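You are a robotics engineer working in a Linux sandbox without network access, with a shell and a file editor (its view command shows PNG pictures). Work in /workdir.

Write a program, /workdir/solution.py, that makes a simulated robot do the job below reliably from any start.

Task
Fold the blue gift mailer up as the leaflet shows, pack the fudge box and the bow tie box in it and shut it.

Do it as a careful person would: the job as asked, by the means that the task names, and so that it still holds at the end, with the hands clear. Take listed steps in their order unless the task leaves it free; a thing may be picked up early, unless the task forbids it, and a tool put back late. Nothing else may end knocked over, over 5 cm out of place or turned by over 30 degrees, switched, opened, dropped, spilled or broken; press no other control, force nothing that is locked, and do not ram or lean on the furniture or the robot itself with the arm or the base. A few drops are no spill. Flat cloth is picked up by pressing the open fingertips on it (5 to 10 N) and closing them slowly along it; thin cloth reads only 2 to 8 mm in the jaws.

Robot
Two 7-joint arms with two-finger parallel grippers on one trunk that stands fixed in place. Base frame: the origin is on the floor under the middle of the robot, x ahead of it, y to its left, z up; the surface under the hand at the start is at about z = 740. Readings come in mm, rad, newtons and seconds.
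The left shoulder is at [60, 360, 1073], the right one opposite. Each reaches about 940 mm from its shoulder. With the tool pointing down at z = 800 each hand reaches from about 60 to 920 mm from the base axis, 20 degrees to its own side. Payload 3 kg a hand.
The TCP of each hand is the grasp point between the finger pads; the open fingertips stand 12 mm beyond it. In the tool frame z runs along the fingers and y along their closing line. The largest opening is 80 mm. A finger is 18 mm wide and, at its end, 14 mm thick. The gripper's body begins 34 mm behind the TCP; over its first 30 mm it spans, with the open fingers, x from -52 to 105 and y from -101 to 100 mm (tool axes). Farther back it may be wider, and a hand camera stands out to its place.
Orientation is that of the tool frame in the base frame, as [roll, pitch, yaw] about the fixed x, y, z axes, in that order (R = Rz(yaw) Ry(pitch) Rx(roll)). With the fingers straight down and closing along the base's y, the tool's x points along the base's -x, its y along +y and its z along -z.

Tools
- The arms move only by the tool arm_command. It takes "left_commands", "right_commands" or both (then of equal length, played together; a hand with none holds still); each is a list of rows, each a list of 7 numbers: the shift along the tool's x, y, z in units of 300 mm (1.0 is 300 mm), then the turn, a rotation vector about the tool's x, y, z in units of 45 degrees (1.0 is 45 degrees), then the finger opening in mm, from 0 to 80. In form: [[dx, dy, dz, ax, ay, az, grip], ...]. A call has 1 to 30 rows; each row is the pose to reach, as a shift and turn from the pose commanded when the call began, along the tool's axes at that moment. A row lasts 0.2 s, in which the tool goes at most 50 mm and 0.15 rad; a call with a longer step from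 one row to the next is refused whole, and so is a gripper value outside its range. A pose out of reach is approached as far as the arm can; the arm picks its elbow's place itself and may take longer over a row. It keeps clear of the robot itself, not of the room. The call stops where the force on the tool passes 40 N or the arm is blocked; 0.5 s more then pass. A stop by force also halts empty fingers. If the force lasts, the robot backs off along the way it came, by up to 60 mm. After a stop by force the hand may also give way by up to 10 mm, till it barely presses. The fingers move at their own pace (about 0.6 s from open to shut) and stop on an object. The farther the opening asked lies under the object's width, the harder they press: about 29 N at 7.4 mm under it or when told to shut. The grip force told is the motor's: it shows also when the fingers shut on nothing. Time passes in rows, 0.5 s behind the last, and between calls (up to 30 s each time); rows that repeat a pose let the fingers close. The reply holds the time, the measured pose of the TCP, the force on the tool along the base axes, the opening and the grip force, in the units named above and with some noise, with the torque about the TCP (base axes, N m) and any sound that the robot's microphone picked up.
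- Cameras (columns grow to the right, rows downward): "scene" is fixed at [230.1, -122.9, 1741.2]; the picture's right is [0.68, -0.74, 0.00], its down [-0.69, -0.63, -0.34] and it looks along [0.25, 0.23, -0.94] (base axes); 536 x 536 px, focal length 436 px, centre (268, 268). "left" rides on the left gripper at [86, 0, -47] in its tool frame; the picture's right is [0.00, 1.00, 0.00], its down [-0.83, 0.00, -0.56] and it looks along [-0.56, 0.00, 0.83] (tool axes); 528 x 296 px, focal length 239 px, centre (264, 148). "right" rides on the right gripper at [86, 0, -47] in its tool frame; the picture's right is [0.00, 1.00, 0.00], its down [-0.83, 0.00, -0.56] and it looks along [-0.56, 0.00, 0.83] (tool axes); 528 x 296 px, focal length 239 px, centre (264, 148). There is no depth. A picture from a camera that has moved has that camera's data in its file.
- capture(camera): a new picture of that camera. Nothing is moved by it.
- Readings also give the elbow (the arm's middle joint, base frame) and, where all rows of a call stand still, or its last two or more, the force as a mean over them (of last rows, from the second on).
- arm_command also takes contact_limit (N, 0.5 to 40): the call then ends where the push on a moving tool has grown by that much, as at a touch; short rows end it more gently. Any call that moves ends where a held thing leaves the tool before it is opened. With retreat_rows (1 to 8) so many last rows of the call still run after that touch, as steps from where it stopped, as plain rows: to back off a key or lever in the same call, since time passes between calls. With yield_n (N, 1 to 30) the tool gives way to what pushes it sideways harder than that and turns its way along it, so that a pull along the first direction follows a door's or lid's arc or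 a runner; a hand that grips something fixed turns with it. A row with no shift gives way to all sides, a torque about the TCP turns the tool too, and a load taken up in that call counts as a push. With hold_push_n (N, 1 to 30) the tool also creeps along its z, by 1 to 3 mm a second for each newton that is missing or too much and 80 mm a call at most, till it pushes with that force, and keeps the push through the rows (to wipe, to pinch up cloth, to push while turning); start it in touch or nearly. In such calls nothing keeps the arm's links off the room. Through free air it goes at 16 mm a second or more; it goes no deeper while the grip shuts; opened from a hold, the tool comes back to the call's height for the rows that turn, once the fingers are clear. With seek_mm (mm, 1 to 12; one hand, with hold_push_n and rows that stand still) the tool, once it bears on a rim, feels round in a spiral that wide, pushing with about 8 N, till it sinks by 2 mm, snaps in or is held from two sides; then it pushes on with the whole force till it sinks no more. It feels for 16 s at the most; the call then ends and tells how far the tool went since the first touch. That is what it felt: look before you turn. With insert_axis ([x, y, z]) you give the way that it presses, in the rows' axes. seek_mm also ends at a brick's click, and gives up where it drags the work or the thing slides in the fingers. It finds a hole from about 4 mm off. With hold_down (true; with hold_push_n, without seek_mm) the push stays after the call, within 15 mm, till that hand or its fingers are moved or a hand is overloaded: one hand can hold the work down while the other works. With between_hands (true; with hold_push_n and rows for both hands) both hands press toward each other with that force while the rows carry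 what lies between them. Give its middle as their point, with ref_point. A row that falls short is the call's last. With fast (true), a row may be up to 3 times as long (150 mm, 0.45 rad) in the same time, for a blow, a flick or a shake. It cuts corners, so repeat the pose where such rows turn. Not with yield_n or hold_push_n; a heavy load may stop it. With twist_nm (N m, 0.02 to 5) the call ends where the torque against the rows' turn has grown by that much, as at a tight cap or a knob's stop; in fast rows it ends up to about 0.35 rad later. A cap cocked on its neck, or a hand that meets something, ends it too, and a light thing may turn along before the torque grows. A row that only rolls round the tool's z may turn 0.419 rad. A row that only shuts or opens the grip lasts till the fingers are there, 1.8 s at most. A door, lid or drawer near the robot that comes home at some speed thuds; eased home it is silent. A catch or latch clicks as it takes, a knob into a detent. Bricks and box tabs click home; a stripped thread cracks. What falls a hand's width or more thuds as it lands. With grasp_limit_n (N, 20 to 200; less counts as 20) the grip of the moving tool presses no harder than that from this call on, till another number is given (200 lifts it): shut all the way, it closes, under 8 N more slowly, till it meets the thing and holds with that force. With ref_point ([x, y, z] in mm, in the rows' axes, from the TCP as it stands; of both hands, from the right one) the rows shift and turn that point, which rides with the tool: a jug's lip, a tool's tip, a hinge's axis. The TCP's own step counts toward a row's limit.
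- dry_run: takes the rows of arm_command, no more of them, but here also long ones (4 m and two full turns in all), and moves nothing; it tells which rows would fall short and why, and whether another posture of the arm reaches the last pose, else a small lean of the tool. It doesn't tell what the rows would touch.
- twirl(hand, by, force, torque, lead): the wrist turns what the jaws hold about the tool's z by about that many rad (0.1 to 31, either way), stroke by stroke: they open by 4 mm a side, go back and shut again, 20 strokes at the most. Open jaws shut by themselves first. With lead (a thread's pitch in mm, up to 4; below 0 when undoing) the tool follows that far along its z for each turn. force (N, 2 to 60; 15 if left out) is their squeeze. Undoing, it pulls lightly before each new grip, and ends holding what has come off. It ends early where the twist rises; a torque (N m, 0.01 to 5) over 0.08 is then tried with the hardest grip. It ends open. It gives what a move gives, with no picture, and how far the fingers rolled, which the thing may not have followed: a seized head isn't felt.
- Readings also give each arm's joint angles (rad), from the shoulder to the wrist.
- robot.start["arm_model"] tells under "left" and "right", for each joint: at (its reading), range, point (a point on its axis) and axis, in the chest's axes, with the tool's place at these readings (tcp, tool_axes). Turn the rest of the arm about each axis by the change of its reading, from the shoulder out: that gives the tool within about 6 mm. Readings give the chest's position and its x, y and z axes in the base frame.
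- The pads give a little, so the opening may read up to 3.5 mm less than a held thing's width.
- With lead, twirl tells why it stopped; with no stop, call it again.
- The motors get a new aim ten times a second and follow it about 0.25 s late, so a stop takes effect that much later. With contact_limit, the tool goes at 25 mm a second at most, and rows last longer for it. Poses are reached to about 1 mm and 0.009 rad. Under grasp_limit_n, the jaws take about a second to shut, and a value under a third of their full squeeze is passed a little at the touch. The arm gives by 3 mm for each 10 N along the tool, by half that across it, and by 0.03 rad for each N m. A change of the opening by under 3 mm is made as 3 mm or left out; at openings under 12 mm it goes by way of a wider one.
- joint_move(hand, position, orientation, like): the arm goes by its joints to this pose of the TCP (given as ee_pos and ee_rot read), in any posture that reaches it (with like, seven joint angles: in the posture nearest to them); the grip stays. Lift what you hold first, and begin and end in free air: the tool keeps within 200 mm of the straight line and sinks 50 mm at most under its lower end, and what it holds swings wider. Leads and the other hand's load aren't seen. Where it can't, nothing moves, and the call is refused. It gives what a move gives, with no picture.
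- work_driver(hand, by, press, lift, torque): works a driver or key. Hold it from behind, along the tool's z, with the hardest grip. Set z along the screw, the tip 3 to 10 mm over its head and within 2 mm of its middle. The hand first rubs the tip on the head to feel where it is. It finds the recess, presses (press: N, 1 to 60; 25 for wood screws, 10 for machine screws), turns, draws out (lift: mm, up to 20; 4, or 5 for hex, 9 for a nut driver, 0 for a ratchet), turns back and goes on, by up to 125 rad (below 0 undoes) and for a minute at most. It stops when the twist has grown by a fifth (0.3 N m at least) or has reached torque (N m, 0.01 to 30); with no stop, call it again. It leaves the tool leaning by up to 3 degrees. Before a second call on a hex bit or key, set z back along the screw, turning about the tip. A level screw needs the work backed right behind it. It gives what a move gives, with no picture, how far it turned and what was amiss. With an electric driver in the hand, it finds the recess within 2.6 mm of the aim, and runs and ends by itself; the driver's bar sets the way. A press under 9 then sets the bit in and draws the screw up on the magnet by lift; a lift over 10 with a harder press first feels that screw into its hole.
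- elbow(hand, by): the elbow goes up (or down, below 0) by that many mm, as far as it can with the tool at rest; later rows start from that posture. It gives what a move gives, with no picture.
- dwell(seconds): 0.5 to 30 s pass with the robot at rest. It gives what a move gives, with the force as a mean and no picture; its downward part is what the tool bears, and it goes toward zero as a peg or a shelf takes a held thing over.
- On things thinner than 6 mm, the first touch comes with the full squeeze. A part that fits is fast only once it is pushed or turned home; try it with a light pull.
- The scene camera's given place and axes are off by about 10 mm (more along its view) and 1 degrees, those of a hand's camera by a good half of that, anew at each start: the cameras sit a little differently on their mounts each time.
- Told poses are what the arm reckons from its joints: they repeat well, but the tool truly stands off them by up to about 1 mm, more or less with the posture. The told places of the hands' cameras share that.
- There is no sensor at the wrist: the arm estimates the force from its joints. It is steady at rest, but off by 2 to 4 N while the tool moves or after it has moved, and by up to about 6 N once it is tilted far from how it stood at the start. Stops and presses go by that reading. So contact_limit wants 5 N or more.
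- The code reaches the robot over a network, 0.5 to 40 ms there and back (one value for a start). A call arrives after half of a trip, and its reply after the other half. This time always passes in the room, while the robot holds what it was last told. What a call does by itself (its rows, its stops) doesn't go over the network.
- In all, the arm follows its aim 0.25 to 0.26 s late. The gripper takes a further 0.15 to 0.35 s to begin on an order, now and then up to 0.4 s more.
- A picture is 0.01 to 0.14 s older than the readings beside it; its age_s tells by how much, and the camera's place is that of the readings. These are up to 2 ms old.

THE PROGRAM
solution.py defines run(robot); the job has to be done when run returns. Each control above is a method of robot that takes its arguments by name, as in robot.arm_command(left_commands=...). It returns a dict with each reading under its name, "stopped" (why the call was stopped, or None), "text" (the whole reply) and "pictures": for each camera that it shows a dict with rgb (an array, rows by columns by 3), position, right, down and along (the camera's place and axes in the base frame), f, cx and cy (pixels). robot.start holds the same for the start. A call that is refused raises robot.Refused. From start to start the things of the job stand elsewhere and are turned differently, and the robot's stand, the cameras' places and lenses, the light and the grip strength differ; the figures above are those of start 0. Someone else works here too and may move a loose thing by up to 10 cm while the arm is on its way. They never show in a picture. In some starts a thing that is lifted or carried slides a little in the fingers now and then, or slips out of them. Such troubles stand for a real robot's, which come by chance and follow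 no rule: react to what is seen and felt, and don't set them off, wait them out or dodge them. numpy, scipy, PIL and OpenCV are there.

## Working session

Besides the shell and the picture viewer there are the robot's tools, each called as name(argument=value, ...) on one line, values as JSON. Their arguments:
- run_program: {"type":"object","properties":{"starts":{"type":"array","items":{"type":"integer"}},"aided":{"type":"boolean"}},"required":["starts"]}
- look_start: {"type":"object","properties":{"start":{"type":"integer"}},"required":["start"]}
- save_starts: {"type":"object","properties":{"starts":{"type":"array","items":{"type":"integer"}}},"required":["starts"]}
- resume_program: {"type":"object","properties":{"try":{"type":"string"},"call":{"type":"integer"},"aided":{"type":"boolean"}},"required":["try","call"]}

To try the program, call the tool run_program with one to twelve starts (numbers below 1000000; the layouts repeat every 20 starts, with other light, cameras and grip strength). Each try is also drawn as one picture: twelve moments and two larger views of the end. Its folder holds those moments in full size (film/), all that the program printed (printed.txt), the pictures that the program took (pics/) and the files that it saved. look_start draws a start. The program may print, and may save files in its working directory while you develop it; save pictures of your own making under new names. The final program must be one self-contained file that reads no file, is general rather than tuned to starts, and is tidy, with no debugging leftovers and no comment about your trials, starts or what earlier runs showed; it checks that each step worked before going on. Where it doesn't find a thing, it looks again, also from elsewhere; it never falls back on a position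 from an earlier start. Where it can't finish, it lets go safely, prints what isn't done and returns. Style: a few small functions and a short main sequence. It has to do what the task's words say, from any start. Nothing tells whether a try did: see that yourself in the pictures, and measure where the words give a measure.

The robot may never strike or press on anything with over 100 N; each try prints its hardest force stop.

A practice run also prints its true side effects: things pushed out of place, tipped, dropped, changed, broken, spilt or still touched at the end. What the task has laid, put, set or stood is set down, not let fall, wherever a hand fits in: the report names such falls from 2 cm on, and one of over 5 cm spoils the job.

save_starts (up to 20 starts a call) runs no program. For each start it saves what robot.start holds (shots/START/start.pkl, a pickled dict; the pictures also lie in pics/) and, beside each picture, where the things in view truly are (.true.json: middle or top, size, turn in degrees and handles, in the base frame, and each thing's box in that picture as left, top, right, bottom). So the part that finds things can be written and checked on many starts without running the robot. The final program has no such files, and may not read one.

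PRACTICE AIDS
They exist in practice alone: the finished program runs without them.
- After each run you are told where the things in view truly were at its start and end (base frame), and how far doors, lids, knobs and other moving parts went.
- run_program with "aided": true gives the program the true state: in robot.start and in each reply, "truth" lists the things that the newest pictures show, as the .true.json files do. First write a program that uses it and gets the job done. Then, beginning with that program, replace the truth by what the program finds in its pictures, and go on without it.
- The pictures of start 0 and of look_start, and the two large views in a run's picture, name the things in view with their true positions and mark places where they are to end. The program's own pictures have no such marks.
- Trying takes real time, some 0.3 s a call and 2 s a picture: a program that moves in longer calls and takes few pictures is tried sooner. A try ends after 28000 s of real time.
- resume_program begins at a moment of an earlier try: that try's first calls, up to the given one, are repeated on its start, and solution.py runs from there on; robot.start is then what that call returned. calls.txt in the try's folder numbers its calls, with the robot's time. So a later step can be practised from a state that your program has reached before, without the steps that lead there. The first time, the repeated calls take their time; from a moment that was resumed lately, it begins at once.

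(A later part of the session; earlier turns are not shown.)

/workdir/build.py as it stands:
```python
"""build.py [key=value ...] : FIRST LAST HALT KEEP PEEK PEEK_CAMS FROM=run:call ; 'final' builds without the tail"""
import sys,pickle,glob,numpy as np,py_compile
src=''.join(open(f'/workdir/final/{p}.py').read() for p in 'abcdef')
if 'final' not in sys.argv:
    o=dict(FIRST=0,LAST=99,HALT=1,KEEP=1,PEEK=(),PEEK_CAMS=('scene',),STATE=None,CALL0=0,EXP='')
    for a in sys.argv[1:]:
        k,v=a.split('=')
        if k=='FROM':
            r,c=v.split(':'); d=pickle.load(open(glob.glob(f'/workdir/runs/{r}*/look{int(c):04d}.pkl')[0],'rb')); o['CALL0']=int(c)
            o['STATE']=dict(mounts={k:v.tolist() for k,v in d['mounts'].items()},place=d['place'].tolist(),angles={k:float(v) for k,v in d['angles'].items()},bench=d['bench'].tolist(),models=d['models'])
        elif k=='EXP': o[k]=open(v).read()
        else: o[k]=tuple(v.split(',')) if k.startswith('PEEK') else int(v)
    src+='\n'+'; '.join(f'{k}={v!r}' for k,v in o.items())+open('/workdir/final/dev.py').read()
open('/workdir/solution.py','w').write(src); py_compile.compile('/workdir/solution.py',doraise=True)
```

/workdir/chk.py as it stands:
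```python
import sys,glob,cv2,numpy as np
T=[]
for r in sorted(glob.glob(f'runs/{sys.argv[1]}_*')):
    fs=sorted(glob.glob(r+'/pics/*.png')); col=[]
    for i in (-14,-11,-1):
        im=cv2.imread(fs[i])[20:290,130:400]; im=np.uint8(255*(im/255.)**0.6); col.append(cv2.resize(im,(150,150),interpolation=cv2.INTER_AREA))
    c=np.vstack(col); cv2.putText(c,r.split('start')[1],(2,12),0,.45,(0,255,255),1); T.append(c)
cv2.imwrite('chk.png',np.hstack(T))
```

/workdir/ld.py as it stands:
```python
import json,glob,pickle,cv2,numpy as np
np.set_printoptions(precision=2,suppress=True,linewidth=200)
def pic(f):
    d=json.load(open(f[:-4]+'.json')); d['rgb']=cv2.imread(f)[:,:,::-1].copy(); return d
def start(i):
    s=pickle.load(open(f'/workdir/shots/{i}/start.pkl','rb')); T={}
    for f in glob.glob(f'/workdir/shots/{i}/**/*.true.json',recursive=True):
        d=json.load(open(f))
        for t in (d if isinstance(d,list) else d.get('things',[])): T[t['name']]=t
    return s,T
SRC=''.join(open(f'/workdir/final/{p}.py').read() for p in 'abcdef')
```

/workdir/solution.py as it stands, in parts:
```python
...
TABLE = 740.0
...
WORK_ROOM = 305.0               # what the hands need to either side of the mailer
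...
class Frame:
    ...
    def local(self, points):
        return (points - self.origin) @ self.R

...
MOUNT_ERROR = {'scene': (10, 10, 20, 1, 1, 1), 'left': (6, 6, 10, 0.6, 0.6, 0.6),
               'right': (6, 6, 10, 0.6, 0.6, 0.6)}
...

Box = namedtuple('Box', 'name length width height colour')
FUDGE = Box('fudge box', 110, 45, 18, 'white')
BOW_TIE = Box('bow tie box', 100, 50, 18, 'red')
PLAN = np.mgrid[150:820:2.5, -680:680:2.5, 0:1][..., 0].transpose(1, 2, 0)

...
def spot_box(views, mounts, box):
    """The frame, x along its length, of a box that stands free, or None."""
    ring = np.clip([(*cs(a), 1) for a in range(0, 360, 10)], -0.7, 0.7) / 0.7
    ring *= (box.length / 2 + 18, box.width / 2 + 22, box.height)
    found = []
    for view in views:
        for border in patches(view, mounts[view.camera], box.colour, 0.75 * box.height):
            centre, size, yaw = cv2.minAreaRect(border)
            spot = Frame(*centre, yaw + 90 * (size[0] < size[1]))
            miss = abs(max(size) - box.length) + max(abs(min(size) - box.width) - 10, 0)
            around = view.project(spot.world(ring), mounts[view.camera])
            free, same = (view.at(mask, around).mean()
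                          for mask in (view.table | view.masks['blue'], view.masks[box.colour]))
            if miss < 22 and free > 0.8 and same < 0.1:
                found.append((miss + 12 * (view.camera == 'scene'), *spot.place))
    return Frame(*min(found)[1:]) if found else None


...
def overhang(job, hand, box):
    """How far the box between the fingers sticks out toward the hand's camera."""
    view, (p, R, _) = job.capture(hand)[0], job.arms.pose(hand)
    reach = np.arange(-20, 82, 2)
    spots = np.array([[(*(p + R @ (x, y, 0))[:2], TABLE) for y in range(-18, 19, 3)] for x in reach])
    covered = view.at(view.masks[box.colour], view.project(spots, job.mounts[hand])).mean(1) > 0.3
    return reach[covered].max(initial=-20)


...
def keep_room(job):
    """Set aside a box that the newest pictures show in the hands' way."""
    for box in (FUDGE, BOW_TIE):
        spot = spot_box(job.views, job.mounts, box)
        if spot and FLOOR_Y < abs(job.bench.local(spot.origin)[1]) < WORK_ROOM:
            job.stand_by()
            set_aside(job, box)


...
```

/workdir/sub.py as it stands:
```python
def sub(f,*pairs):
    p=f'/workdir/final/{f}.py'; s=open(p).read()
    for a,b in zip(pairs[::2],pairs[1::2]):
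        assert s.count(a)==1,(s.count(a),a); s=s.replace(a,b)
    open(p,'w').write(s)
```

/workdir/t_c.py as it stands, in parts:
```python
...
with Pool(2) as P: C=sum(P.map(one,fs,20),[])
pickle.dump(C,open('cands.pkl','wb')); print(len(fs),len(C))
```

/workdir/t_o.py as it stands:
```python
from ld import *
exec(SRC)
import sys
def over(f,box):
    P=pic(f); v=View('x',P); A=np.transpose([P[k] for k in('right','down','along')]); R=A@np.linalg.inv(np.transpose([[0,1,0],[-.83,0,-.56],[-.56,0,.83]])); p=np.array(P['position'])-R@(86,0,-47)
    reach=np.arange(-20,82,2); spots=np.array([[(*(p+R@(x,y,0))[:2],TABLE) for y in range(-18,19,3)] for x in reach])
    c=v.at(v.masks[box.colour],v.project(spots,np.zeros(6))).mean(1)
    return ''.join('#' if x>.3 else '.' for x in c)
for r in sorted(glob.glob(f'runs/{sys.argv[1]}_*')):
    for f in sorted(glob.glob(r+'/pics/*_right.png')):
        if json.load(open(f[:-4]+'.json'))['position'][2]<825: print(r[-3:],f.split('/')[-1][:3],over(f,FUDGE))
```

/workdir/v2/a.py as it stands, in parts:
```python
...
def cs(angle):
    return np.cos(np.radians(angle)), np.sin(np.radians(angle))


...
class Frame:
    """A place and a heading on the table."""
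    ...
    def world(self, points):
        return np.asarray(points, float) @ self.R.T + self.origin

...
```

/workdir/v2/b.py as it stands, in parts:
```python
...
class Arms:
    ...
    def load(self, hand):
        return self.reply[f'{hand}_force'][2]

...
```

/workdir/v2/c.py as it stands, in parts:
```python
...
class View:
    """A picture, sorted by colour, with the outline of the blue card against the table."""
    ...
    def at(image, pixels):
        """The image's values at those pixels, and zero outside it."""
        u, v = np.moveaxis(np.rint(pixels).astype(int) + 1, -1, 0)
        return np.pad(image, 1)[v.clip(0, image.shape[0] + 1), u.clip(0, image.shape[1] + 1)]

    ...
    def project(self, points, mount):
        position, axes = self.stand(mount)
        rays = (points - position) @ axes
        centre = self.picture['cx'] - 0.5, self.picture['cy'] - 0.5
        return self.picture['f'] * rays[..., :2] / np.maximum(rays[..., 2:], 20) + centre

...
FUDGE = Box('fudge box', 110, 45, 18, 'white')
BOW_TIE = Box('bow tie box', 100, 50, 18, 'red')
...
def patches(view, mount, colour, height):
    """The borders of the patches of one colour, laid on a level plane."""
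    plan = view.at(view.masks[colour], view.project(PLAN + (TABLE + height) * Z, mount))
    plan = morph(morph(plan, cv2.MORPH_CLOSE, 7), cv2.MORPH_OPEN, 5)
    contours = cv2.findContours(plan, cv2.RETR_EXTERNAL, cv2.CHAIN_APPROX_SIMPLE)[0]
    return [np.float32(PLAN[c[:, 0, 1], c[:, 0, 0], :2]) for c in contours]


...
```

```bash
cd /workdir && cat > t_d.py <<'E'
from ld import *
exec(SRC)
C=pickle.load(open('cands.pkl','rb')); m=np.zeros(6); T=[]; G=[];B=[]; seen=set()
for c in C:
    if not(c[7]<26 and c[8]>.78 and c[9]<.11): continue
    s=-1 if c[1]=='white' else 1
    if int(c[0].split('/')[-1][:3])>500 and 415<c[3]<560 and -80<c[4]<35: continue
    good=215<s*c[4]<520 and 370<c[3]<690
    if good and c[1]=='red': continue
    view=View(c[2],pic(c[0])); box=FUDGE if s<0 else BOW_TIE
    border=min(patches(view,m,box.colour,13.5),key=lambda b:np.linalg.norm(np.subtract(cv2.minAreaRect(b)[0],c[3:5])))
    centre,size,yaw=cv2.minAreaRect(border); spot=Frame(*centre,yaw+90*(size[0]<size[1]))
    ring=np.clip([(*cs(a),1) for a in range(0,360,10)],-.7,.7)/.7*(box.length/2+18,box.width/2+22,box.height)
    i,a=(np.median(np.transpose([view.at(view.rgb[...,k],view.project(spot.world(r),m)) for k in range(3)]),0) for r in(ring*(.4,.2,1),ring))
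    (G if good else B).append(np.r_[i/a,c[7]])
    key=(c[0].split('/')[1],c[2],round(c[3]/60),round(c[4]/60))
    if not good and key not in seen:
        seen.add(key); print(c[0][5:],np.array(c[3:8]).round(),i/a)
        u,v=view.project(spot.world([0,0,13]),m).astype(int); T.append(np.pad(cv2.imread(c[0]),((70,70),(70,70),(0,0)))[v:v+140,u:u+140])
print(np.percentile(G,[0,2,50,100],axis=0)); print(np.percentile(B,[0,50,100],axis=0)); cv2.imwrite('m.png',np.hstack(T[:10]))
E
python3 t_d.py
```

```text
104_start37/pics/000_scene.png [420. -32. 120.  30.  15.] [1.1  1.15 1.21]
104_start37/pics/019_scene.png [420. -30. 125.  30.  20.] [1.12 1.19 1.23]
109_start101/pics/528_scene.png [483.  51.  89.  39.  21.] [7.27 3.88 2.25]
109_start109/pics/011_scene.png [401. -26. 122.  62.  20.] [1.1  1.13 1.18]
109_start109/pics/053_right.png [ 393. -527.  118.   57.   10.] [0.77 0.91 1.17]
109_start109/pics/180_scene.png [389. -24. 123.  57.  15.] [1.19 1.23 1.13]
109_start109/pics/624_scene.png [400. -31. 116.  57.   7.] [1.02 1.07 1.15]
[[ 1.09  1.36  1.81  0.  ]
 [ 1.18  1.44  1.87  0.  ]
 [ 1.44  1.77  2.31  5.04]
 [ 1.71  2.06  2.64 22.5 ]]
[[ 0.77  0.91  0.95  6.62]
 [ 1.07  1.13  1.19 15.  ]
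 [ 7.27  3.88  2.25 23.98]]
```

View /workdir/m.png

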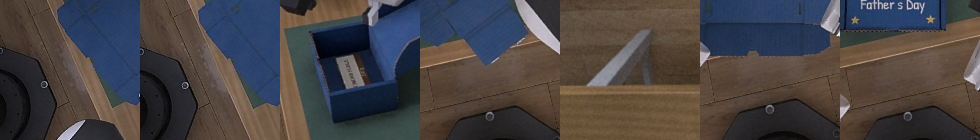

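```bash
cd /workdir && python3 - <<'E'
from sub import sub
sub('c',"""Box = namedtuple('Box', 'name length width height colour')
FUDGE = Box('fudge box', 110, 45, 18, 'white')
BOW_TIE = Box('bow tie box', 100, 50, 18, 'red')
""","""Box = namedtuple('Box', 'name length width height colour contrast')     # least contrast to the table, in blue
FUDGE = Box('fudge box', 110, 45, 18, 'white', 1.5)
BOW_TIE = Box('bow tie box', 100, 50, 18, 'red', 0)
""",
"""            around = view.project(spot.world(ring), mounts[view.camera])
""","""            top, around = view.project(spot.world([ring * (0.4, 0.2, 1), ring]), mounts[view.camera])
            bright, ground = (np.median(view.at(view.rgb[..., 2], pixels)) for pixels in (top, around))
""",
"free > 0.8 and same < 0.1:","free > 0.8 and same < 0.1 and bright >= box.contrast * ground:")
sub('d',"""    spots = np.array([[(*(p + R @ (x, y, 0))[:2], TABLE) for y in range(-18, 19, 3)] for x in reach])
""","""    spots = np.array([[(*(p + R @ (x, y, 0))[:2], TABLE + box.height / 2) for y in range(-18, 19, 3)] for x in reach])
""","FLOOR_Y < abs(job.bench.local(spot.origin)[1]) < WORK_ROOM","FLOOR_Y < abs(job.mailer.local(spot.origin)[1]) < WORK_ROOM")
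from ld import *
exec(SRC)
C=pickle.load(open('cands.pkl','rb')); M={c:np.zeros(6) for c in MOUNT_ERROR}; n=[0,0,0,0]
for c in C:
    if not(c[7]<22 and c[8]>.8 and c[9]<.1) or (int(c[0].split('/')[-1][:3])>500 and 415<c[3]<560 and -80<c[4]<70): continue
    s=-1 if c[1]=='white' else 1; good=215<s*c[4]<520 and 370<c[3]<690
    f=spot_box([View(c[2],pic(c[0]))],M,FUDGE if s<0 else BOW_TIE); hit=f is not None and np.linalg.norm(f.place[:2]-c[3:5])<3
    n[2*good+hit]+=1
print('false rejected, false kept, real lost, real kept',n)
E
sed -i 's/\[:2\],TABLE)/[:2],TABLE+9)/; s/return .*/return int(reach[c>.3].max(initial=-20)-box.length\/2)/' t_o.py && python3 - <<'E'
s=open('/workdir/t_o.py').read(); s=s[:s.index('for r in sorted')]+'''
for cam,box in(('right',FUDGE),('left',BOW_TIE)): print(cam,[over(f,box) for f in sorted(glob.glob(f'runs/109_*/pics/*_{cam}.png')) if json.load(open(f[:-4]+'.json'))['position'][2]<825])
'''; open('/workdir/t_o.py','w').write(s)
E
python3 t_o.py; python3 fake.py | tail -4 | cut -c1-100; python3 build.py final; awk 'length>120' solution.py | wc -l
```

```text
false rejected, false kept, real lost, real kept [35, 0, 0, 446]
right [-1, 1, 5, -17, -17, -1, 3, 1, 1, 1, 5, 5, -1, 3, -1, -5]
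left [2, 6, 8, 4, 2, 6, 6, 6, 6, 2, 2, 6, 2, -2, 0, 4, 2]
(425, 0, 0) (419, -171, 32)
  lay the blank straight       reach 521 438 room 490 low 45 []
left [(-120, np.float64(-1.1)), (-60, np.float64(-0.1)), (0, np.float64(1.0)), (60, np.float64(2.0))
right [(-120, np.float64(-3.2)), (-60, np.float64(2.0)), (0, np.float64(1.0)), (60, np.float64(-0.1)
0
```

```bash
cd /workdir; cat final/d.py
```

```text
# ---------------------------------------------------------------- looking

class Job:
    """The arms, the cameras and what is known of the mailer."""

    def __init__(self, robot):
        self.robot, self.arms = robot, Arms(robot)
        self.mounts = {camera: np.zeros(6) for camera in MOUNT_ERROR}
        self.views, self.mailer, self.bench = [], None, None

    def capture(self, *cameras):
        self.views = [View(camera, self.robot.capture(camera=camera)['pictures'][camera]) for camera in cameras]
        return self.views

    def overlook(self, centre, hands, spin=50):
        """Aim the hands' cameras at a place from above."""
        spot, x = Frame(*centre[:2]), np.interp(spin, (0, 50, 100), (-100, -70, 20))
        self.arms.move({hand: [spot.pose((x, 150 * SIDE[hand], 255), tool(-spin * SIDE[hand]), 80)]
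                        for hand in hands}, hold=1)
        self.arms.sync(*hands)

    def survey(self):
        """Find the flat blank and calibrate the cameras on it from several sides."""
        self.views = [View(*item) for item in self.robot.start['pictures'].items()]
        for _ in range(4):
            centre = search_mailer(self.views, {}, self.mounts).samples().mean(0)
            views = []
            for spin in (0, 100, 50):
                self.overlook(centre, HANDS, spin)
                views += self.capture(*HANDS)
            self.views = views[-2:] + self.capture('scene')
            guess = search_mailer(self.views, {}, self.mounts)
            mailer, mounts, misfit = fit_mailer(views + self.views[-1:], guess, {}, self.mounts, calibrate=True)
            if misfit < 0.08:
                self.mailer, self.mounts = mailer, mounts
                return
        raise Stuck('the flat mailer is not to be seen')

    def locate(self, folds):
        """Fit the mailer to the newest pictures, with the folds just tried made, missed or half made."""
        slack = {**{name: 3 if abs(angle) > 3 else 0.5 for name, angle in self.mailer.angles.items()},
                 **dict.fromkeys(folds, 12)}
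        guesses = [self.mailer.folded(folds, share) for share in ((1, 0, 0.5) if folds else (0,))]
        fits = [fit_mailer(self.views, guess, slack, self.mounts) for guess in guesses]
        if min(fit[2] for fit in fits) > 0.15:
            fits += [fit_mailer(self.views, search_mailer(self.views, guess.angles, self.mounts), slack, self.mounts)
                     for guess in guesses]
        mailer, _, misfit = min(fits, key=lambda fit: max(fit[2], 0.02))
        if misfit < 0.3:
            self.mailer = mailer
        return misfit < 0.3

    def look(self, hands=HANDS, folds=None):
        """See anew how the mailer lies, from other sides too if need be."""
        for spin in (50, 90, 20):
            self.overlook(self.mailer.samples().mean(0), hands, spin)
            self.capture('scene', *hands)
            if self.locate(folds or {}):
                return self.mailer
        raise Stuck('the mailer is not to be seen as it should be')

    def confirm(self, hand):
        """Look with the free hand whether the mailer still lies where the other took hold of it."""
        before = self.mailer
        if not self.look([hand]).near(before, (8, 8, 4)):
            raise Stuck('the mailer has moved')
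        return self.mailer

    def find(self, box):
        """Where a box stands: in the newest pictures, or else from further out on either side."""
        lookouts = [(hand, self.bench.world((x, y * SIDE[hand], 0))) for x, y in ((0, 380), (80, 220))
                    for hand in HANDS]
        while (spot := spot_box(self.views, self.mounts, box)) is None:
            if not lookouts:
                raise Stuck(f'the {box.name} is not to be seen')
            hand, place = lookouts.pop(0)
            self.arms.go(hand, [Frame(*place[:2]).pose((-80, 0, 270), tool(), 80)], hold=1)
            self.capture('scene', hand)
        return spot

    def stage(self, hand, R=tool(), swivel=55, x=-20):
        """Take a hand beside the mailer and turn it there for what comes next."""
        self.arms.posture(hand, self.bench.pose((x, 290 * SIDE[hand], 210), R, self.arms.aim[hand].grip), swivel)

    def stand_by(self):
        for hand in HANDS:
            self.stage(hand)

    def release(self, hand, opening=0):
        self.arms.let_go(hand, opening)
        self.stage(hand)


# ---------------------------------------------------------------- holding

def pin(job, hand, point, R, grip, force, edge=9, above=105):
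    """Press the mailer down at a point, with an edge of the fingertips."""
    def at(height):
        return job.mailer.pose(point + height * Z, R, grip, (edge, 0, 0))

    job.arms.go(hand, [at(above)], speed=35)
    job.arms.bend_wrist(hand)
    job.arms.approach(hand, [at(11)])
    zero = job.arms.load(hand)
    job.arms.go(hand, [at(-3)], speed=3.5)
    job.arms.bear(hand, force, zero)


def pin_from_left(job, x, y, grip, force):
    R = tool(-90, lean_y=23)
    job.stage('left', R, 65, x / 2)
    pin(job, 'left', (x, y, 3), R, grip, force)


def pin_rim(job, hand):
    """Hold the tray down by the outer edge of a side wall's top, clear of the lid's way."""
    s = SIDE[hand]
    R = tool(90 * s, lean_y=75 * s)
    job.stage(hand, R, 0)
    job.arms.go(hand, [job.mailer.pose((-2, 150 * s, 105), R, 70)], speed=30)
    pin(job, hand, (-2, 92.7 * s, 65), R, 70, 22, edge=-9, above=15)


def pinch(job, hand):
    if not 1.5 < job.arms.grip(hand, 0) < 6:
        raise Stuck('the fingers did not close on the card')


def hold_card(job, hand, way, force):
    """Come down over the edge of an upright panel, pinch it and press it down."""
    job.arms.go(hand, way[:-1])
    job.arms.approach(hand, way[-1:], speed=20)
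    pinch(job, hand)
    job.arms.bear(hand, force, job.arms.load(hand), step=3)


def hold_front(job, hand, angle, y=40, lean=28):
    s, (cos, sin) = SIDE[hand], cs(angle)
    R = turn(Y, angle - 90) @ tool(-90 * s, lean_y=lean * s)
    job.stage(hand, R, 55 + lean / 2)
    hold_card(job, hand, [job.mailer.pose((-FLOOR_X - 43 * cos, y * s, HALF_CARD + 43 * sin), R, 50, (0, 0, back))
                          for back in (100, 0)], 9)


def hold_flap(job, hand, angle):
    s, (cos, sin) = SIDE[hand], cs(angle)
    R = tool(-90 * s, lean_y=25 * s)
    job.stage(hand, R, 55, 60)
    way = [job.mailer.pose((FLOOR_X + 207 * cos, 35 * s, HALF_CARD + 207 * sin), turn(Y, 90 - angle) @ R, 60,
                           (0, 0, back)) for back in (58, 0)]
    hold_card(job, hand, [job.mailer.pose((70, 190 * s, 290), R, 60)] + way, 10)


def drop_flap(job, hand):
    job.arms.let_go(hand, 50, back=58)
    job.arms.go(hand, [job.mailer.pose((70, 200 * SIDE[hand], 290), tool(-90 * SIDE[hand]), 50)])
    job.stage(hand)


# ---------------------------------------------------------------- making room

def choose_bench(job):
    """The place to fold at: square to the robot and near it, or turned to the right arm if far off."""
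    mat = [border for view in job.views for border in patches(view, job.mounts[view.camera], 'mat', 0)
           if cv2.contourArea(border) > 1500]
    x = job.mailer.place[0]
    x = max(np.clip(x, 425, 450), min(border[:, 0].min() for border in mat) + 60 if mat else x)
    far = np.clip((x - 450) / 85, 0, 1.2)
    return Frame(x, -65 * far, -14 * far)


def way_to_bench(job):
    return [Mailer(place) for place in np.linspace(job.mailer.place, job.bench.place, 9)]


def lower(job, hand, pose):
    """Go down to a pose or until something is touched, and tell how far above it the hand is."""
    speed = max((job.arms.aim[hand].p[2] - pose.p[2]) / 25, 1.5)
    job.arms.send(job.arms.rows({hand: [pose]}, speed, 0.14), contact_limit=8)
    job.arms.sync(hand)
    return job.arms.aim[hand].p[2] - pose.p[2]


def overhang(job, hand, box):
    """How far the box between the fingers sticks out toward the hand's camera."""
    view, (p, R, _) = job.capture(hand)[0], job.arms.pose(hand)
    reach = np.arange(-20, 82, 2)
    spots = np.array([[(*(p + R @ (x, y, 0))[:2], TABLE + box.height / 2) for y in range(-18, 19, 3)] for x in reach])
    covered = view.at(view.masks[box.colour], view.project(spots, job.mounts[hand])).mean(1) > 0.3
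    return reach[covered].max(initial=-20)


def pick_up(job, box, tips):
    """Take a box across its width, with the fingertips that high, and tell which hand has it."""
    spot = job.find(box)
    hand = 'left' if job.bench.local(spot.origin)[1] > 0 else 'right'

    def over(height, aside=0):
        middle = -60 * SIDE[hand] - spot.place[2]
        return spot.pose((0, 0, height), tool(180 * round(middle / 180)), 80, (-aside, 0, 0))

    for _ in range(4):
        job.arms.go(hand, [over(250, 35), over(150, 35)], hold=1)
        job.capture('scene', hand)
        before, spot = spot, job.find(box)
        if np.linalg.norm(spot.origin - before.origin) < 25:
            break
    else:
        raise Stuck(f'the {box.name} does not stay in one place')
    job.arms.approach(hand, [over(110), over(box.height + 10)])
    if lower(job, hand, over(tips)) > 4:
        raise Stuck(f'the fingers came down on the {box.name}')
    if abs(job.arms.grip(hand, box.width - 6) - box.width + 1) > 3.5:
        raise Stuck(f'the fingers did not close on the {box.name}')
    if abs(overhang(job, hand, box) - box.length / 2) > 16:
        raise Stuck(f'the fingers are not at the middle of the {box.name}')
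    job.arms.shift(hand, LIFT * Z, speed=8, carrying=True)
    return hand


def put_down(job, hand, way):
    """Carry the box along a way that ends just over the table, and set it down there."""
    job.arms.go(hand, way, speed=20, rate=0.1, carrying=True)
    lower(job, hand, way[-1]._replace(p=way[-1].p - (LIFT + 1) * Z))
    job.arms.grip(hand, 80)
    job.arms.shift(hand, 150 * Z)


def set_aside(job, box):
    """Move a box outward if it is in the way of the blank or of the hands."""
    spot = job.find(box)
    s = np.sign(job.bench.local(spot.origin)[1])
    swept = [s * corners[:, 1] + 15 for mailer in way_to_bench(job) for corners in mailer.faces()]
    worked = s * job.bench.world([(x, s * WORK_ROOM, 0) for x in (-100, 100)])[:, 1]
    limit = np.concatenate(swept + [worked]).max()
    if s * spot.origin[1] - np.abs(spot.R[1, :2]) @ (box.length, box.width) / 2 < limit:
        hand = pick_up(job, box, 5)
        park = Frame(job.bench.origin[0] + 20, s * (limit + box.width / 2 + 12))
        put_down(job, hand, [park.pose((0, 0, 6 + LIFT), tool(), job.arms.aim[hand].grip)])
        job.look()


def slide_blank(job):
    """Take the blank between the hands by its front ears and slide it to the bench."""
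    arms, start, table = job.arms, job.mailer, dict.fromkeys(HANDS, 0.0)

    def both(frames, y, z, **pace):
        arms.move({hand: [frame.pose((-80, y * s, table[hand] + z), tool(-90 * s, lean_y=-3 * s), 3, (-9, 0, 0))
                          for frame in frames] for hand, s in SIDE.items()}, **pace)

    both([start], 152, 130, hold=1)
    job.capture('scene', *HANDS)
    if not job.locate({}) or not job.mailer.near(start, 5):
        raise Stuck('the mailer has moved')
    both([start], 152, 12, speed=25)
    arms.sync(*HANDS)
    both([start], 152, 3, speed=3)
    both([start], 152, 0, speed=0.5)
    table.update({hand: arms.pose(hand).p[2] - arms.aim[hand].p[2] for hand in HANDS})
    both([start], 152, 0.4)
    both([start], 137.3, 0.4, speed=2.5)
    both([start], 137.3, 2.5, speed=2)
    both(way_to_bench(job), 137.3, 2.5, speed=8, rate=0.04)
    both([job.bench], 137.3, 1.5)
    both([job.bench], 150, 1.5, speed=3)
    both([job.bench], 155, 120)


def on_bench(job):
    return job.mailer.near(job.bench, (12, 15, 3))


def make_room(job):
    job.stand_by()
    for box in (FUDGE, BOW_TIE):
        set_aside(job, box)
    if not on_bench(job):
        slide_blank(job)


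def keep_room(job):
    """Set aside a box that the newest pictures show in the hands' way."""
    for box in (FUDGE, BOW_TIE):
        spot = spot_box(job.views, job.mounts, box)
        if spot and FLOOR_Y < abs(job.mailer.local(spot.origin)[1]) < WORK_ROOM:
            job.stand_by()
            set_aside(job, box)
```

```bash
cd /workdir; cat t_o.py; cat final/c.py
```

```text
from ld import *
exec(SRC)
import sys
def over(f,box):
    P=pic(f); v=View('x',P); A=np.transpose([P[k] for k in('right','down','along')]); R=A@np.linalg.inv(np.transpose([[0,1,0],[-.83,0,-.56],[-.56,0,.83]])); p=np.array(P['position'])-R@(86,0,-47)
    reach=np.arange(-20,82,2); spots=np.array([[(*(p+R@(x,y,0))[:2],TABLE+9) for y in range(-18,19,3)] for x in reach])
    c=v.at(v.masks[box.colour],v.project(spots,np.zeros(6))).mean(1)
    return int(reach[c>.3].max(initial=-20)-box.length/2)

for cam,box in(('right',FUDGE),('left',BOW_TIE)): print(cam,[over(f,box) for f in sorted(glob.glob(f'runs/109_*/pics/*_{cam}.png')) if json.load(open(f[:-4]+'.json'))['position'][2]<825])
# ---------------------------------------------------------------- pictures

COLOURS = {'blue': (0.40, 0.46), 'mat': (0.25, -0.07), 'wood': (-0.25, -0.33),
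           'white': (0.02, 0.03), 'red': (-0.8, 0.0)}       # log G/R and log B/G
MOUNT_ERROR = {'scene': (10, 10, 20, 1, 1, 1), 'left': (6, 6, 10, 0.6, 0.6, 0.6),
               'right': (6, 6, 10, 0.6, 0.6, 0.6)}


def sort_colours(rgb):
    """A mask for each known colour, with the camera's colour cast taken out."""
    chroma = np.log((rgb[..., 1:] + 3) / (rgb[..., :2] + 3))
    known = np.float32(list(COLOURS.values()))
    for _ in range(3):
        nearest = np.square(chroma[..., None, :] - known).sum(-1).argmin(-1)
        masks = {name: nearest == i for i, name in enumerate(COLOURS)}
        casts = [np.median(chroma[masks[name]], 0) - COLOURS[name]
                 for name in ('blue', 'mat', 'wood') if masks[name].sum() > 2000]
        chroma -= np.mean(casts, 0) if casts else 0
    masks['white'] &= morph(masks['blue'], cv2.MORPH_DILATE, 5) == 0        # blue and wood blur to grey
    return masks


def morph(mask, kind, size):
    return cv2.morphologyEx(np.uint8(mask), kind, cv2.getStructuringElement(cv2.MORPH_ELLIPSE, (size, size)))


class View:
    """A picture, sorted by colour, with the outline of the blue card against the table."""

    def __init__(self, camera, picture):
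        self.camera, self.picture = camera, picture
        self.rgb = cv2.GaussianBlur(np.float32(picture['rgb']), (0, 0), 0.7)
        self.masks = sort_colours(self.rgb)
        self.table = self.masks['mat'] | self.masks['wood']
        self.outline, self.outward = self.find_outline()

    def find_outline(self):
        blue = morph(morph(self.masks['blue'], cv2.MORPH_CLOSE, 5), cv2.MORPH_OPEN, 3)
        contours = cv2.findContours(blue, cv2.RETR_EXTERNAL, cv2.CHAIN_APPROX_NONE)[0]
        points = np.vstack([np.zeros((0, 2), int)] + [c[::2, 0] for c in contours if len(c) > 40])
        slope = np.dstack(np.gradient(cv2.GaussianBlur(np.float32(blue), (0, 0), 2))[::-1])
        outward = -slope[points[:, 1], points[:, 0]]
        outward /= np.linalg.norm(outward, axis=1, keepdims=True) + 1e-9
        lines = points[:, None] + outward[:, None] * np.arange(-2.75, 5, 0.5)[:, None]
        keep = self.at(self.table, lines[:, -4:]).all(1) & self.at(self.masks['blue'], lines[:, :3]).all(1)
        light = cv2.GaussianBlur(np.float32(self.picture['rgb']) ** 2.2, (0, 0), 0.7)
        green, blue = (map_coordinates(light[..., i], lines[keep].T[::-1], order=1).T for i in (1, 2))
        excess = blue - green * (blue[:, -4:].sum(1) / (green[:, -4:].sum(1) + 1))[:, None]
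        share = np.clip(excess[:, 3:-4] / np.maximum(excess[:, 1:3].mean(1), 1)[:, None], 0, 1)
        return points[keep] + outward[keep] * (share.sum(1) / 2 - 1.5)[:, None], outward[keep]

    @staticmethod
    def at(image, pixels):
        """The image's values at those pixels, and zero outside it."""
        u, v = np.moveaxis(np.rint(pixels).astype(int) + 1, -1, 0)
        return np.pad(image, 1)[v.clip(0, image.shape[0] + 1), u.clip(0, image.shape[1] + 1)]

    def stand(self, mount):
        """The camera's place and axes, corrected for how it sits on its mount."""
        axes = np.transpose([self.picture[key] for key in ('right', 'down', 'along')])
        return self.picture['position'] + axes @ mount[:3], axes @ turn(mount[3:], 1)

    def project(self, points, mount):
        position, axes = self.stand(mount)
        rays = (points - position) @ axes
        centre = self.picture['cx'] - 0.5, self.picture['cy'] - 0.5
        return self.picture['f'] * rays[..., :2] / np.maximum(rays[..., 2:], 20) + centre

    def match(self, faces, mount):
        """For each outline point: the ends of the model's nearest outer edge, and how far off it is."""
        corners = self.project(np.vstack(faces), mount)
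        rings = np.split(np.arange(len(corners)), np.cumsum([len(face) for face in faces])[:-1])
        rings = [ring if cv2.contourArea(np.float32(corners[ring]), True) > 0 else ring[::-1] for ring in rings]
        covered = np.zeros(self.table.shape, np.uint8)
        for ring in rings:
            cv2.fillPoly(covered, [np.int32(corners[ring] * 16)], 1, shift=4)
        ends = np.vstack([np.c_[ring, np.roll(ring, -1)] for ring in rings]).repeat(40, 0)
        a, b = corners[ends.T]
        spots = a + (b - a) * np.resize(np.linspace(0.01, 0.99, 40), len(a))[:, None]
        normals = edge_normals(a, b)
        outer = self.at(covered, spots + 2 * normals) == 0
        tree = cKDTree(np.c_[spots, 5 * normals][outer])
        distance, index = tree.query(np.c_[self.outline, 5 * self.outward])
        return ends[outer][index], distance

    def offsets(self, faces, mount, ends):
        a, b = self.project(np.vstack(faces), mount)[ends.T]
        return ((self.outline - a) * edge_normals(a, b)).sum(1)


def edge_normals(a, b):
    along = (b - a) / (np.linalg.norm(b - a, axis=1, keepdims=True) + 1e-9)
    return np.c_[along[:, 1], -along[:, 0]]


def fit_mailer(views, guess, slack, mounts, calibrate=False):
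    """Fit the mailer's place and hinges, and if asked the cameras' mounts, to the outlines.

    slack tells how far hinges may be from the guess. Gives the mailer, the mounts and the
    share of the outlines that the fit leaves unexplained.
    """
    start = np.r_[guess.place, list(guess.angles.values()), np.concatenate([mounts[c] for c in MOUNT_ERROR])]
    spread = np.r_[40, 40, 15, [slack.get(name, 0) for name in PANELS],
                   calibrate * np.concatenate(list(MOUNT_ERROR.values()))]
    basis = np.diag(spread)[spread > 0]

    def unpack(state):
        place, angles, rest = np.split(start + state @ basis, [3, 3 + len(PANELS)])
        return Mailer(place, dict(zip(PANELS, angles))), dict(zip(MOUNT_ERROR, rest.reshape(-1, 6)))

    def offsets(state, matches):
        mailer, mounts = unpack(state)
        faces = mailer.faces()
        return np.concatenate([view.offsets(faces, mounts[view.camera], ends)
                               for view, (ends, _) in zip(views, matches)])

    state = np.zeros(len(basis))
    for reach in (20, 15, 10, 8, 6, 4, 3, 2, 1.5, 1, 1, 1):
        mailer, mounts = unpack(state)
        matches = [view.match(mailer.faces(), mounts[view.camera]) for view in views]
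        distance = np.concatenate([far for _, far in matches])
        now = offsets(state, matches)
        slope = np.array([(offsets(state + 1e-3 * step, matches) - now) / 1e-3 for step in np.eye(len(state))])
        weight = (distance < 4 + 2.5 * reach) / (reach ** 2 + now ** 2) / 3
        state -= np.linalg.solve(slope * weight @ slope.T + np.eye(len(state)), slope * weight @ now + state)
    unexplained = (distance > 6.5) | (np.abs(now) > 2.5)
    return (*unpack(state), unexplained.mean() if len(now) > 60 else 1.0)


def search_mailer(views, angles, mounts):
    """The place on a coarse grid at which the mailer covers the most blue and the least table."""
    grid = np.mgrid[280:760:14, -320:320:14, 0:1].reshape(3, -1).T
    best = []
    for yaw in range(-96, 97, 8):
        points = Mailer((0, 0, yaw), angles).samples() + grid[:, None]
        score = sum(view.at(np.int8(view.masks['blue']) - view.table,
                            view.project(points, mounts[view.camera])).sum(1) for view in views)
        best.append((score.max(), *grid[score.argmax(), :2], yaw))
    return Mailer(max(best)[1:], angles)


Box = namedtuple('Box', 'name length width height colour contrast')     # least contrast to the table, in blue
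FUDGE = Box('fudge box', 110, 45, 18, 'white', 1.5)
BOW_TIE = Box('bow tie box', 100, 50, 18, 'red', 0)
PLAN = np.mgrid[150:820:2.5, -680:680:2.5, 0:1][..., 0].transpose(1, 2, 0)


def patches(view, mount, colour, height):
    """The borders of the patches of one colour, laid on a level plane."""
    plan = view.at(view.masks[colour], view.project(PLAN + (TABLE + height) * Z, mount))
    plan = morph(morph(plan, cv2.MORPH_CLOSE, 7), cv2.MORPH_OPEN, 5)
    contours = cv2.findContours(plan, cv2.RETR_EXTERNAL, cv2.CHAIN_APPROX_SIMPLE)[0]
    return [np.float32(PLAN[c[:, 0, 1], c[:, 0, 0], :2]) for c in contours]


def spot_box(views, mounts, box):
    """The frame, x along its length, of a box that stands free, or None."""
    ring = np.clip([(*cs(a), 1) for a in range(0, 360, 10)], -0.7, 0.7) / 0.7
    ring *= (box.length / 2 + 18, box.width / 2 + 22, box.height)
    found = []
    for view in views:
        for border in patches(view, mounts[view.camera], box.colour, 0.75 * box.height):
            centre, size, yaw = cv2.minAreaRect(border)
            spot = Frame(*centre, yaw + 90 * (size[0] < size[1]))
            miss = abs(max(size) - box.length) + max(abs(min(size) - box.width) - 10, 0)
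            top, around = view.project(spot.world([ring * (0.4, 0.2, 1), ring]), mounts[view.camera])
            bright, ground = (np.median(view.at(view.rgb[..., 2], pixels)) for pixels in (top, around))
            free, same = (view.at(mask, around).mean()
                          for mask in (view.table | view.masks['blue'], view.masks[box.colour]))
            if miss < 22 and free > 0.8 and same < 0.1 and bright >= box.contrast * ground:
                found.append((miss + 12 * (view.camera == 'scene'), *spot.place))
    return Frame(*min(found)[1:]) if found else None
```

```bash
cd /workdir; cat final/f.py; sed -n 1,60p final/a.py; cat chk.py
```

```text
# ---------------------------------------------------------------- wings and flap

LID_HINGE = np.array([57.0, 0.0, 64.4])


def toward(angle):
    """The direction that leans that far from upright toward the front."""
    cos, sin = cs(angle)
    return np.array([-sin, 0.0, cos])


def on_lid(lid, radius):
    return LID_HINGE + radius * toward(lid) + HALF_CARD * toward(lid - 90)


def fold_wing(job, hand):
    hold_front(job, OTHER[hand], 88.5, y=24, lean=8)
    job.confirm(hand)
    arms, poke = job.arms, poker(job, hand)

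    def wing(angle):
        inward, out = behind_tab(angle, np.interp(angle, (50, 120), (40, 30)))
        return poke(59 - inward, LID_Y + out, 116)

    arms.approach(hand, [poke(78, 175, 125), poke(78, 122, 116)])
    arms.go(hand, [wing(a) for a in range(0, 151, 10)], speed=8)
    arms.wait(2 * SET_SECONDS)
    arms.go(hand, [wing(110), wing(80), poke(25, 175, 125)], speed=30)
    job.stage(hand)
    job.release(OTHER[hand], 40)


def fold_flap(job):
    """Pinch the flap and fold it while bending the lid back, out of the way for packing."""
    pin_rim(job, 'left')
    arms, mailer = job.arms, job.confirm('right')

    def flap(lid, fold, radius=19, grip=0):
        point = LID_HINGE - 22 * Y + LID * toward(lid) + radius * toward(lid + fold)
        return mailer.pose(point, tool(90, -lid - fold), grip)

    arms.go('right', [flap(-1, 0, 85, 50)])
    arms.approach('right', [flap(-1, 0, grip=50)], speed=20)
    pinch(job, 'right')
    arms.go('right', [flap(*angles) for angles in ((-8, 0), (-16, 0), (-24, 5), (-30, 15), (-36, 30), (-45, 45),
                                                  (-55, 60), (-65, 75), (-75, 90), (-95, 110), (-114, 117))],
            speed=8, rate=0.06)
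    arms.wait(SET_SECONDS)
    arms.grip('right', 30)
    arms.go('right', [flap(-90, 95, 40, 60), flap(-68, 72, 85, 60)], speed=20)
    arms.shift('right', 50 * Z)
    job.release('left')


# ---------------------------------------------------------------- packing and shutting

def pack(job, box, level):
    """Lay a box lengthwise in the tray, as low as the palm can go over the walls."""
    job.stand_by()
    tips = max(12 - level, 5)
    hand = pick_up(job, box, tips)
    arms, s = job.arms, SIDE[hand]
    taken = arms.aim[hand]

    def at(y, z, lean=-4):
        return job.mailer.pose((PACK_X, y * s, z), tool(-90 * s, lean), taken.grip)

    job.look([OTHER[hand]])
    job.stage(OTHER[hand])
    way = [at(220, 30, 0), at(170, 95), at(0, 95)]
    arms.go(hand, way, speed=18, rate=0.1, carrying=True)
    if lower(job, hand, at(0, max(level + tips + 2, 27))) > 20:
        put_down(job, hand, way[::-1] + [taken])
        raise Stuck(f'the {box.name} does not go into the tray')
    arms.grip(hand, box.width + 6)
    arms.shift(hand, 40 * Z, speed=10)
    arms.shift(hand, 170 * Z)


def packed(job, box, level):
    """Whether the box's top shows inside the tray."""
    inside = job.mailer.world(np.mgrid[-50:51:5, -80:81:5, 0:1].reshape(3, -1).T + (level + box.height) * Z)
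    seen = [view.at(view.masks[box.colour], view.project(inside, job.mounts[view.camera])) for view in job.views]
    return sorted(25 * spots.sum() for spots in seen)[-2] > 0.25 * box.length * box.width


def lower_lid(job):
    """Push the lid forward from behind until its wings are well inside."""
    pin_rim(job, 'left')
    arms, mailer = job.arms, job.confirm('right')

    def behind(lid, off=(0, 0, 0)):
        lean = np.interp(lid, (0, 60), (20, 0))
        point = on_lid(lid, 94) if lid > -lean else on_lid(lid, LID) - 15 * toward(-lean)
        return mailer.pose(point - 10 * Y + off, tool(0, lean), 80, (9, 0, 0))

    start = mailer.angles['lid']
    arms.approach('right', [behind(start, (20, -120, 130)), behind(start, (40, 0, 100)), behind(start, (24, 0, 0))])
    arms.go('right', [behind(a) for a in np.linspace(start, 78, 16)], speed=10)
    arms.wait(3)
    arms.go('right', [behind(a) for a in (60, 45, 30)] + [behind(30, (0, 0, 70))], speed=25)
    job.release('left')


def shut_lid(job):
    """Cup the lid's front edge to tuck the flap in behind the front wall, then press the lid home."""
    pin_rim(job, 'left')
    arms, mailer = job.arms, job.confirm('right')

    def cup(lid, fold, up=0, grip=48):
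        front = LID_HINGE + LID * toward(lid) + 30 * toward(lid + fold) + HALF_CARD * toward(lid + fold - 90)
        depth = (on_lid(lid, 0) - front) @ toward(lid - 90)
        lean = lid - np.degrees(np.arccos(depth / grip))
        return mailer.finger(front - 18 * Y + up * Z, tool(90, -lean), grip, -X)

    lid, fold = min(mailer.angles['lid'], 48), mailer.angles['flap']
    arms.approach('right', [cup(lid, fold, 50), cup(lid, fold, 6)])
    arms.go('right', [cup(*angles) for angles in ((50, 80), (52, 100), (54, 117), (61, 116), (68, 111))],
            speed=5, rate=0.05)
    arms.go('right', [mailer.finger(on_lid(lid, 72) - 18 * Y, tool(90, -lean), 60, X)
                      for lid, lean in ((74, 10), (82, 2), (87, -4), (91.5, -4))], speed=4, rate=0.05)
    arms.wait(SET_SECONDS)
    arms.shift('right', 120 * Z, speed=20)
    job.release('left')


# ---------------------------------------------------------------- the job

Step = namedtuple('Step', 'name action args folds tolerance check', defaults=((), {}, 14, None))


def side_folds(side):
    folds = {f'{side} {part}': 89 for part in ('wall', 'rim', 'liner', 'front ear', 'back ear')}
    return {**folds, 'front': 88, 'back': 88}


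def clicked(job):
    return job.arms.clicks > 0


STEPS = [
    Step('lay the blank straight', make_room, check=on_bench),
    Step('crease the front and back walls', crease_walls, (), {'front': 18, 'back': 28, 'right wing': 16}, 10),
    Step('fold the back wall up', raise_back, (), {'back': 76}),
    Step('fold the front wall up', raise_front, (), {'front': 81}),
    Step('fold the right ears in', fold_ears, ('right',), {'right front ear': 84, 'right back ear': 81, 'back': 66}),
    Step('fold the left ears in', fold_ears, ('left',), {'left front ear': 84, 'left back ear': 81, 'back': 65}),
    Step('crease the sides', crease_sides, (), {'left liner': 13, 'right liner': 13}, 6),
    Step('straighten the back wall', straighten_back, (), {'back': 77}, 6),
    Step('fold and lock the right side', fold_first_side, (), side_folds('right'), check=clicked),
    Step('fold and lock the left side', fold_second_side, (), side_folds('left'), check=clicked),
    Step('fold the left wing', fold_wing, ('left',), {'left wing': 91}),
    Step('fold the right wing', fold_wing, ('right',), {'right wing': 91}),
    Step('fold the flap', fold_flap, (), {'lid': -68, 'flap': 64}),
    Step('pack the fudge box', pack, (FUDGE, 3), check=packed),
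    Step('pack the bow tie box', pack, (BOW_TIE, 3 + FUDGE.height), check=packed),
    Step('lower the lid', lower_lid, (), {'lid': 34}),
    Step('shut the lid', shut_lid, (), {'lid': 90, 'flap': 89}, 8),
]


def worked(job, step):
    folded = all(abs(job.mailer.angles[name] - angle) < step.tolerance for name, angle in step.folds.items())
    return folded and (not step.check or step.check(job, *step.args))


def clear_hands(job):
    """Let go of whatever the hands hold and take them up, as far as that can be done."""
    for hand in reversed(HANDS):
        try:
            job.arms.sync(hand)
            job.arms.let_go(hand, min(job.arms.pose(hand).grip + 15, 80))
            if job.bench:
                job.stage(hand)
        except (Stuck, job.robot.Refused) as why:
            print(f'The {hand} hand is hindered: {why}')


def carry_out(job, step):
    """Do a step and look at the result, up to four times."""
    job.arms.clicks = 0
    for _ in range(4):
        try:
            if step.folds:
                keep_room(job)
            step.action(job, *step.args)
        except (Stuck, job.robot.Refused) as why:
            print(f'Trouble while trying to {step.name}: {why}')
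            clear_hands(job)
        job.look(folds=step.folds)
        if worked(job, step):
            return
    raise Stuck(f'could not {step.name}')


def run(robot):
    job, steps = Job(robot), list(STEPS)
    try:
        job.survey()
        job.bench = choose_bench(job)
        while steps:
            carry_out(job, steps[0])
            steps.pop(0)
        print('The mailer is folded, packed and shut.')
    except (Stuck, robot.Refused) as why:
        clear_hands(job)
        print(f'Stopped: {why}. Not done: ' + ', '.join(step.name for step in steps) + '.')
"""Fold the gift mailer, pack the fudge box and the bow tie box in it, and shut it.

Lengths are in mm, angles in degrees and speeds in mm a row. The mailer's frame has its
origin on the table under the middle of the floor panel, x toward the lid and y to the left.
A crease springs back to a little over half of the angle it was held at, so every fold is
bent well past its place and held there for a moment.
"""
import re
from collections import namedtuple

import cv2
import numpy as np
from scipy.ndimage import map_coordinates
from scipy.optimize import least_squares
from scipy.spatial import cKDTree
from scipy.spatial.transform import Rotation

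TABLE = 740.0
TIP = 12.0                      # from the TCP to the fingertips
HALF_CARD = 1.5
SET_SECONDS = 4.0               # how long a fold is held
WORK_ROOM = 305.0               # what the hands need to either side of the mailer
LIFT = 15.0                     # how high over the table a box is carried
PACK_X = 2.0                    # where the boxes go in the tray
X, Y, Z = np.eye(3)
HANDS = ('left', 'right')
SIDE = {'left': 1, 'right': -1}
OTHER = {'left': 'right', 'right': 'left'}

Pose = namedtuple('Pose', 'p R grip')


class Stuck(Exception):
    """A step cannot go on."""


# ---------------------------------------------------------------- geometry

def cs(angle):
    return np.cos(np.radians(angle)), np.sin(np.radians(angle))


def turn(axis, angle):
    return cv2.Rodrigues(np.radians(angle) * np.asarray(axis, float))[0]


def rotvec(R):
    return Rotation.from_matrix(R).as_rotvec()


def tool(spin=0, lean_x=0, lean_y=0):
    """Fingers down, spun about the vertical, with the wrist leaning toward +x and +y."""
    return turn(X, -lean_y) @ turn(Y, lean_x) @ turn(Z, spin) @ np.diag([-1.0, 1.0, -1.0])


class Frame:
    """A place and a heading on the table."""

    def __init__(self, x, y, yaw=0.0):
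        self.place = np.array([x, y, yaw], float)
import sys,glob,cv2,numpy as np
T=[]
for r in sorted(glob.glob(f'runs/{sys.argv[1]}_*')):
    fs=sorted(glob.glob(r+'/pics/*.png')); col=[]
    for i in (-14,-11,-1):
        im=cv2.imread(fs[i])[20:290,130:400]; im=np.uint8(255*(im/255.)**0.6); col.append(cv2.resize(im,(150,150),interpolation=cv2.INTER_AREA))
    c=np.vstack(col); cv2.putText(c,r.split('start')[1],(2,12),0,.45,(0,255,255),1); T.append(c)
cv2.imwrite('chk.png',np.hstack(T))
```

```bash
cd /workdir; sed -i 's|box.length / 2) > 16:|box.length / 2) > 20:|' final/d.py; grep -n "overhang(job" final/d.py; python3 build.py final; python3 -m pyflakes solution.py 2>/dev/null; python3 -c "import solution; print('ok')"; wc -l solution.py; grep -n "FLOOR_X\b.*=\|FLOOR_Y\b.*=" solution.py | head -3
```

```text
184:def overhang(job, hand, box):
215:    if abs(overhang(job, hand, box) - box.length / 2) > 20:
ok
1277 solution.py
90:FLOOR_X, FLOOR_Y, WALL, LID, FLAP, WING = 56.6, 93.3, 62.8, 109.4, 56.7, 52.0
108:        'front': panel('floor', (-FLOOR_X, 0), Y, mirrored([(-56.6, 89.8), (-119.4, 89.8)]), face=-0.8),
```

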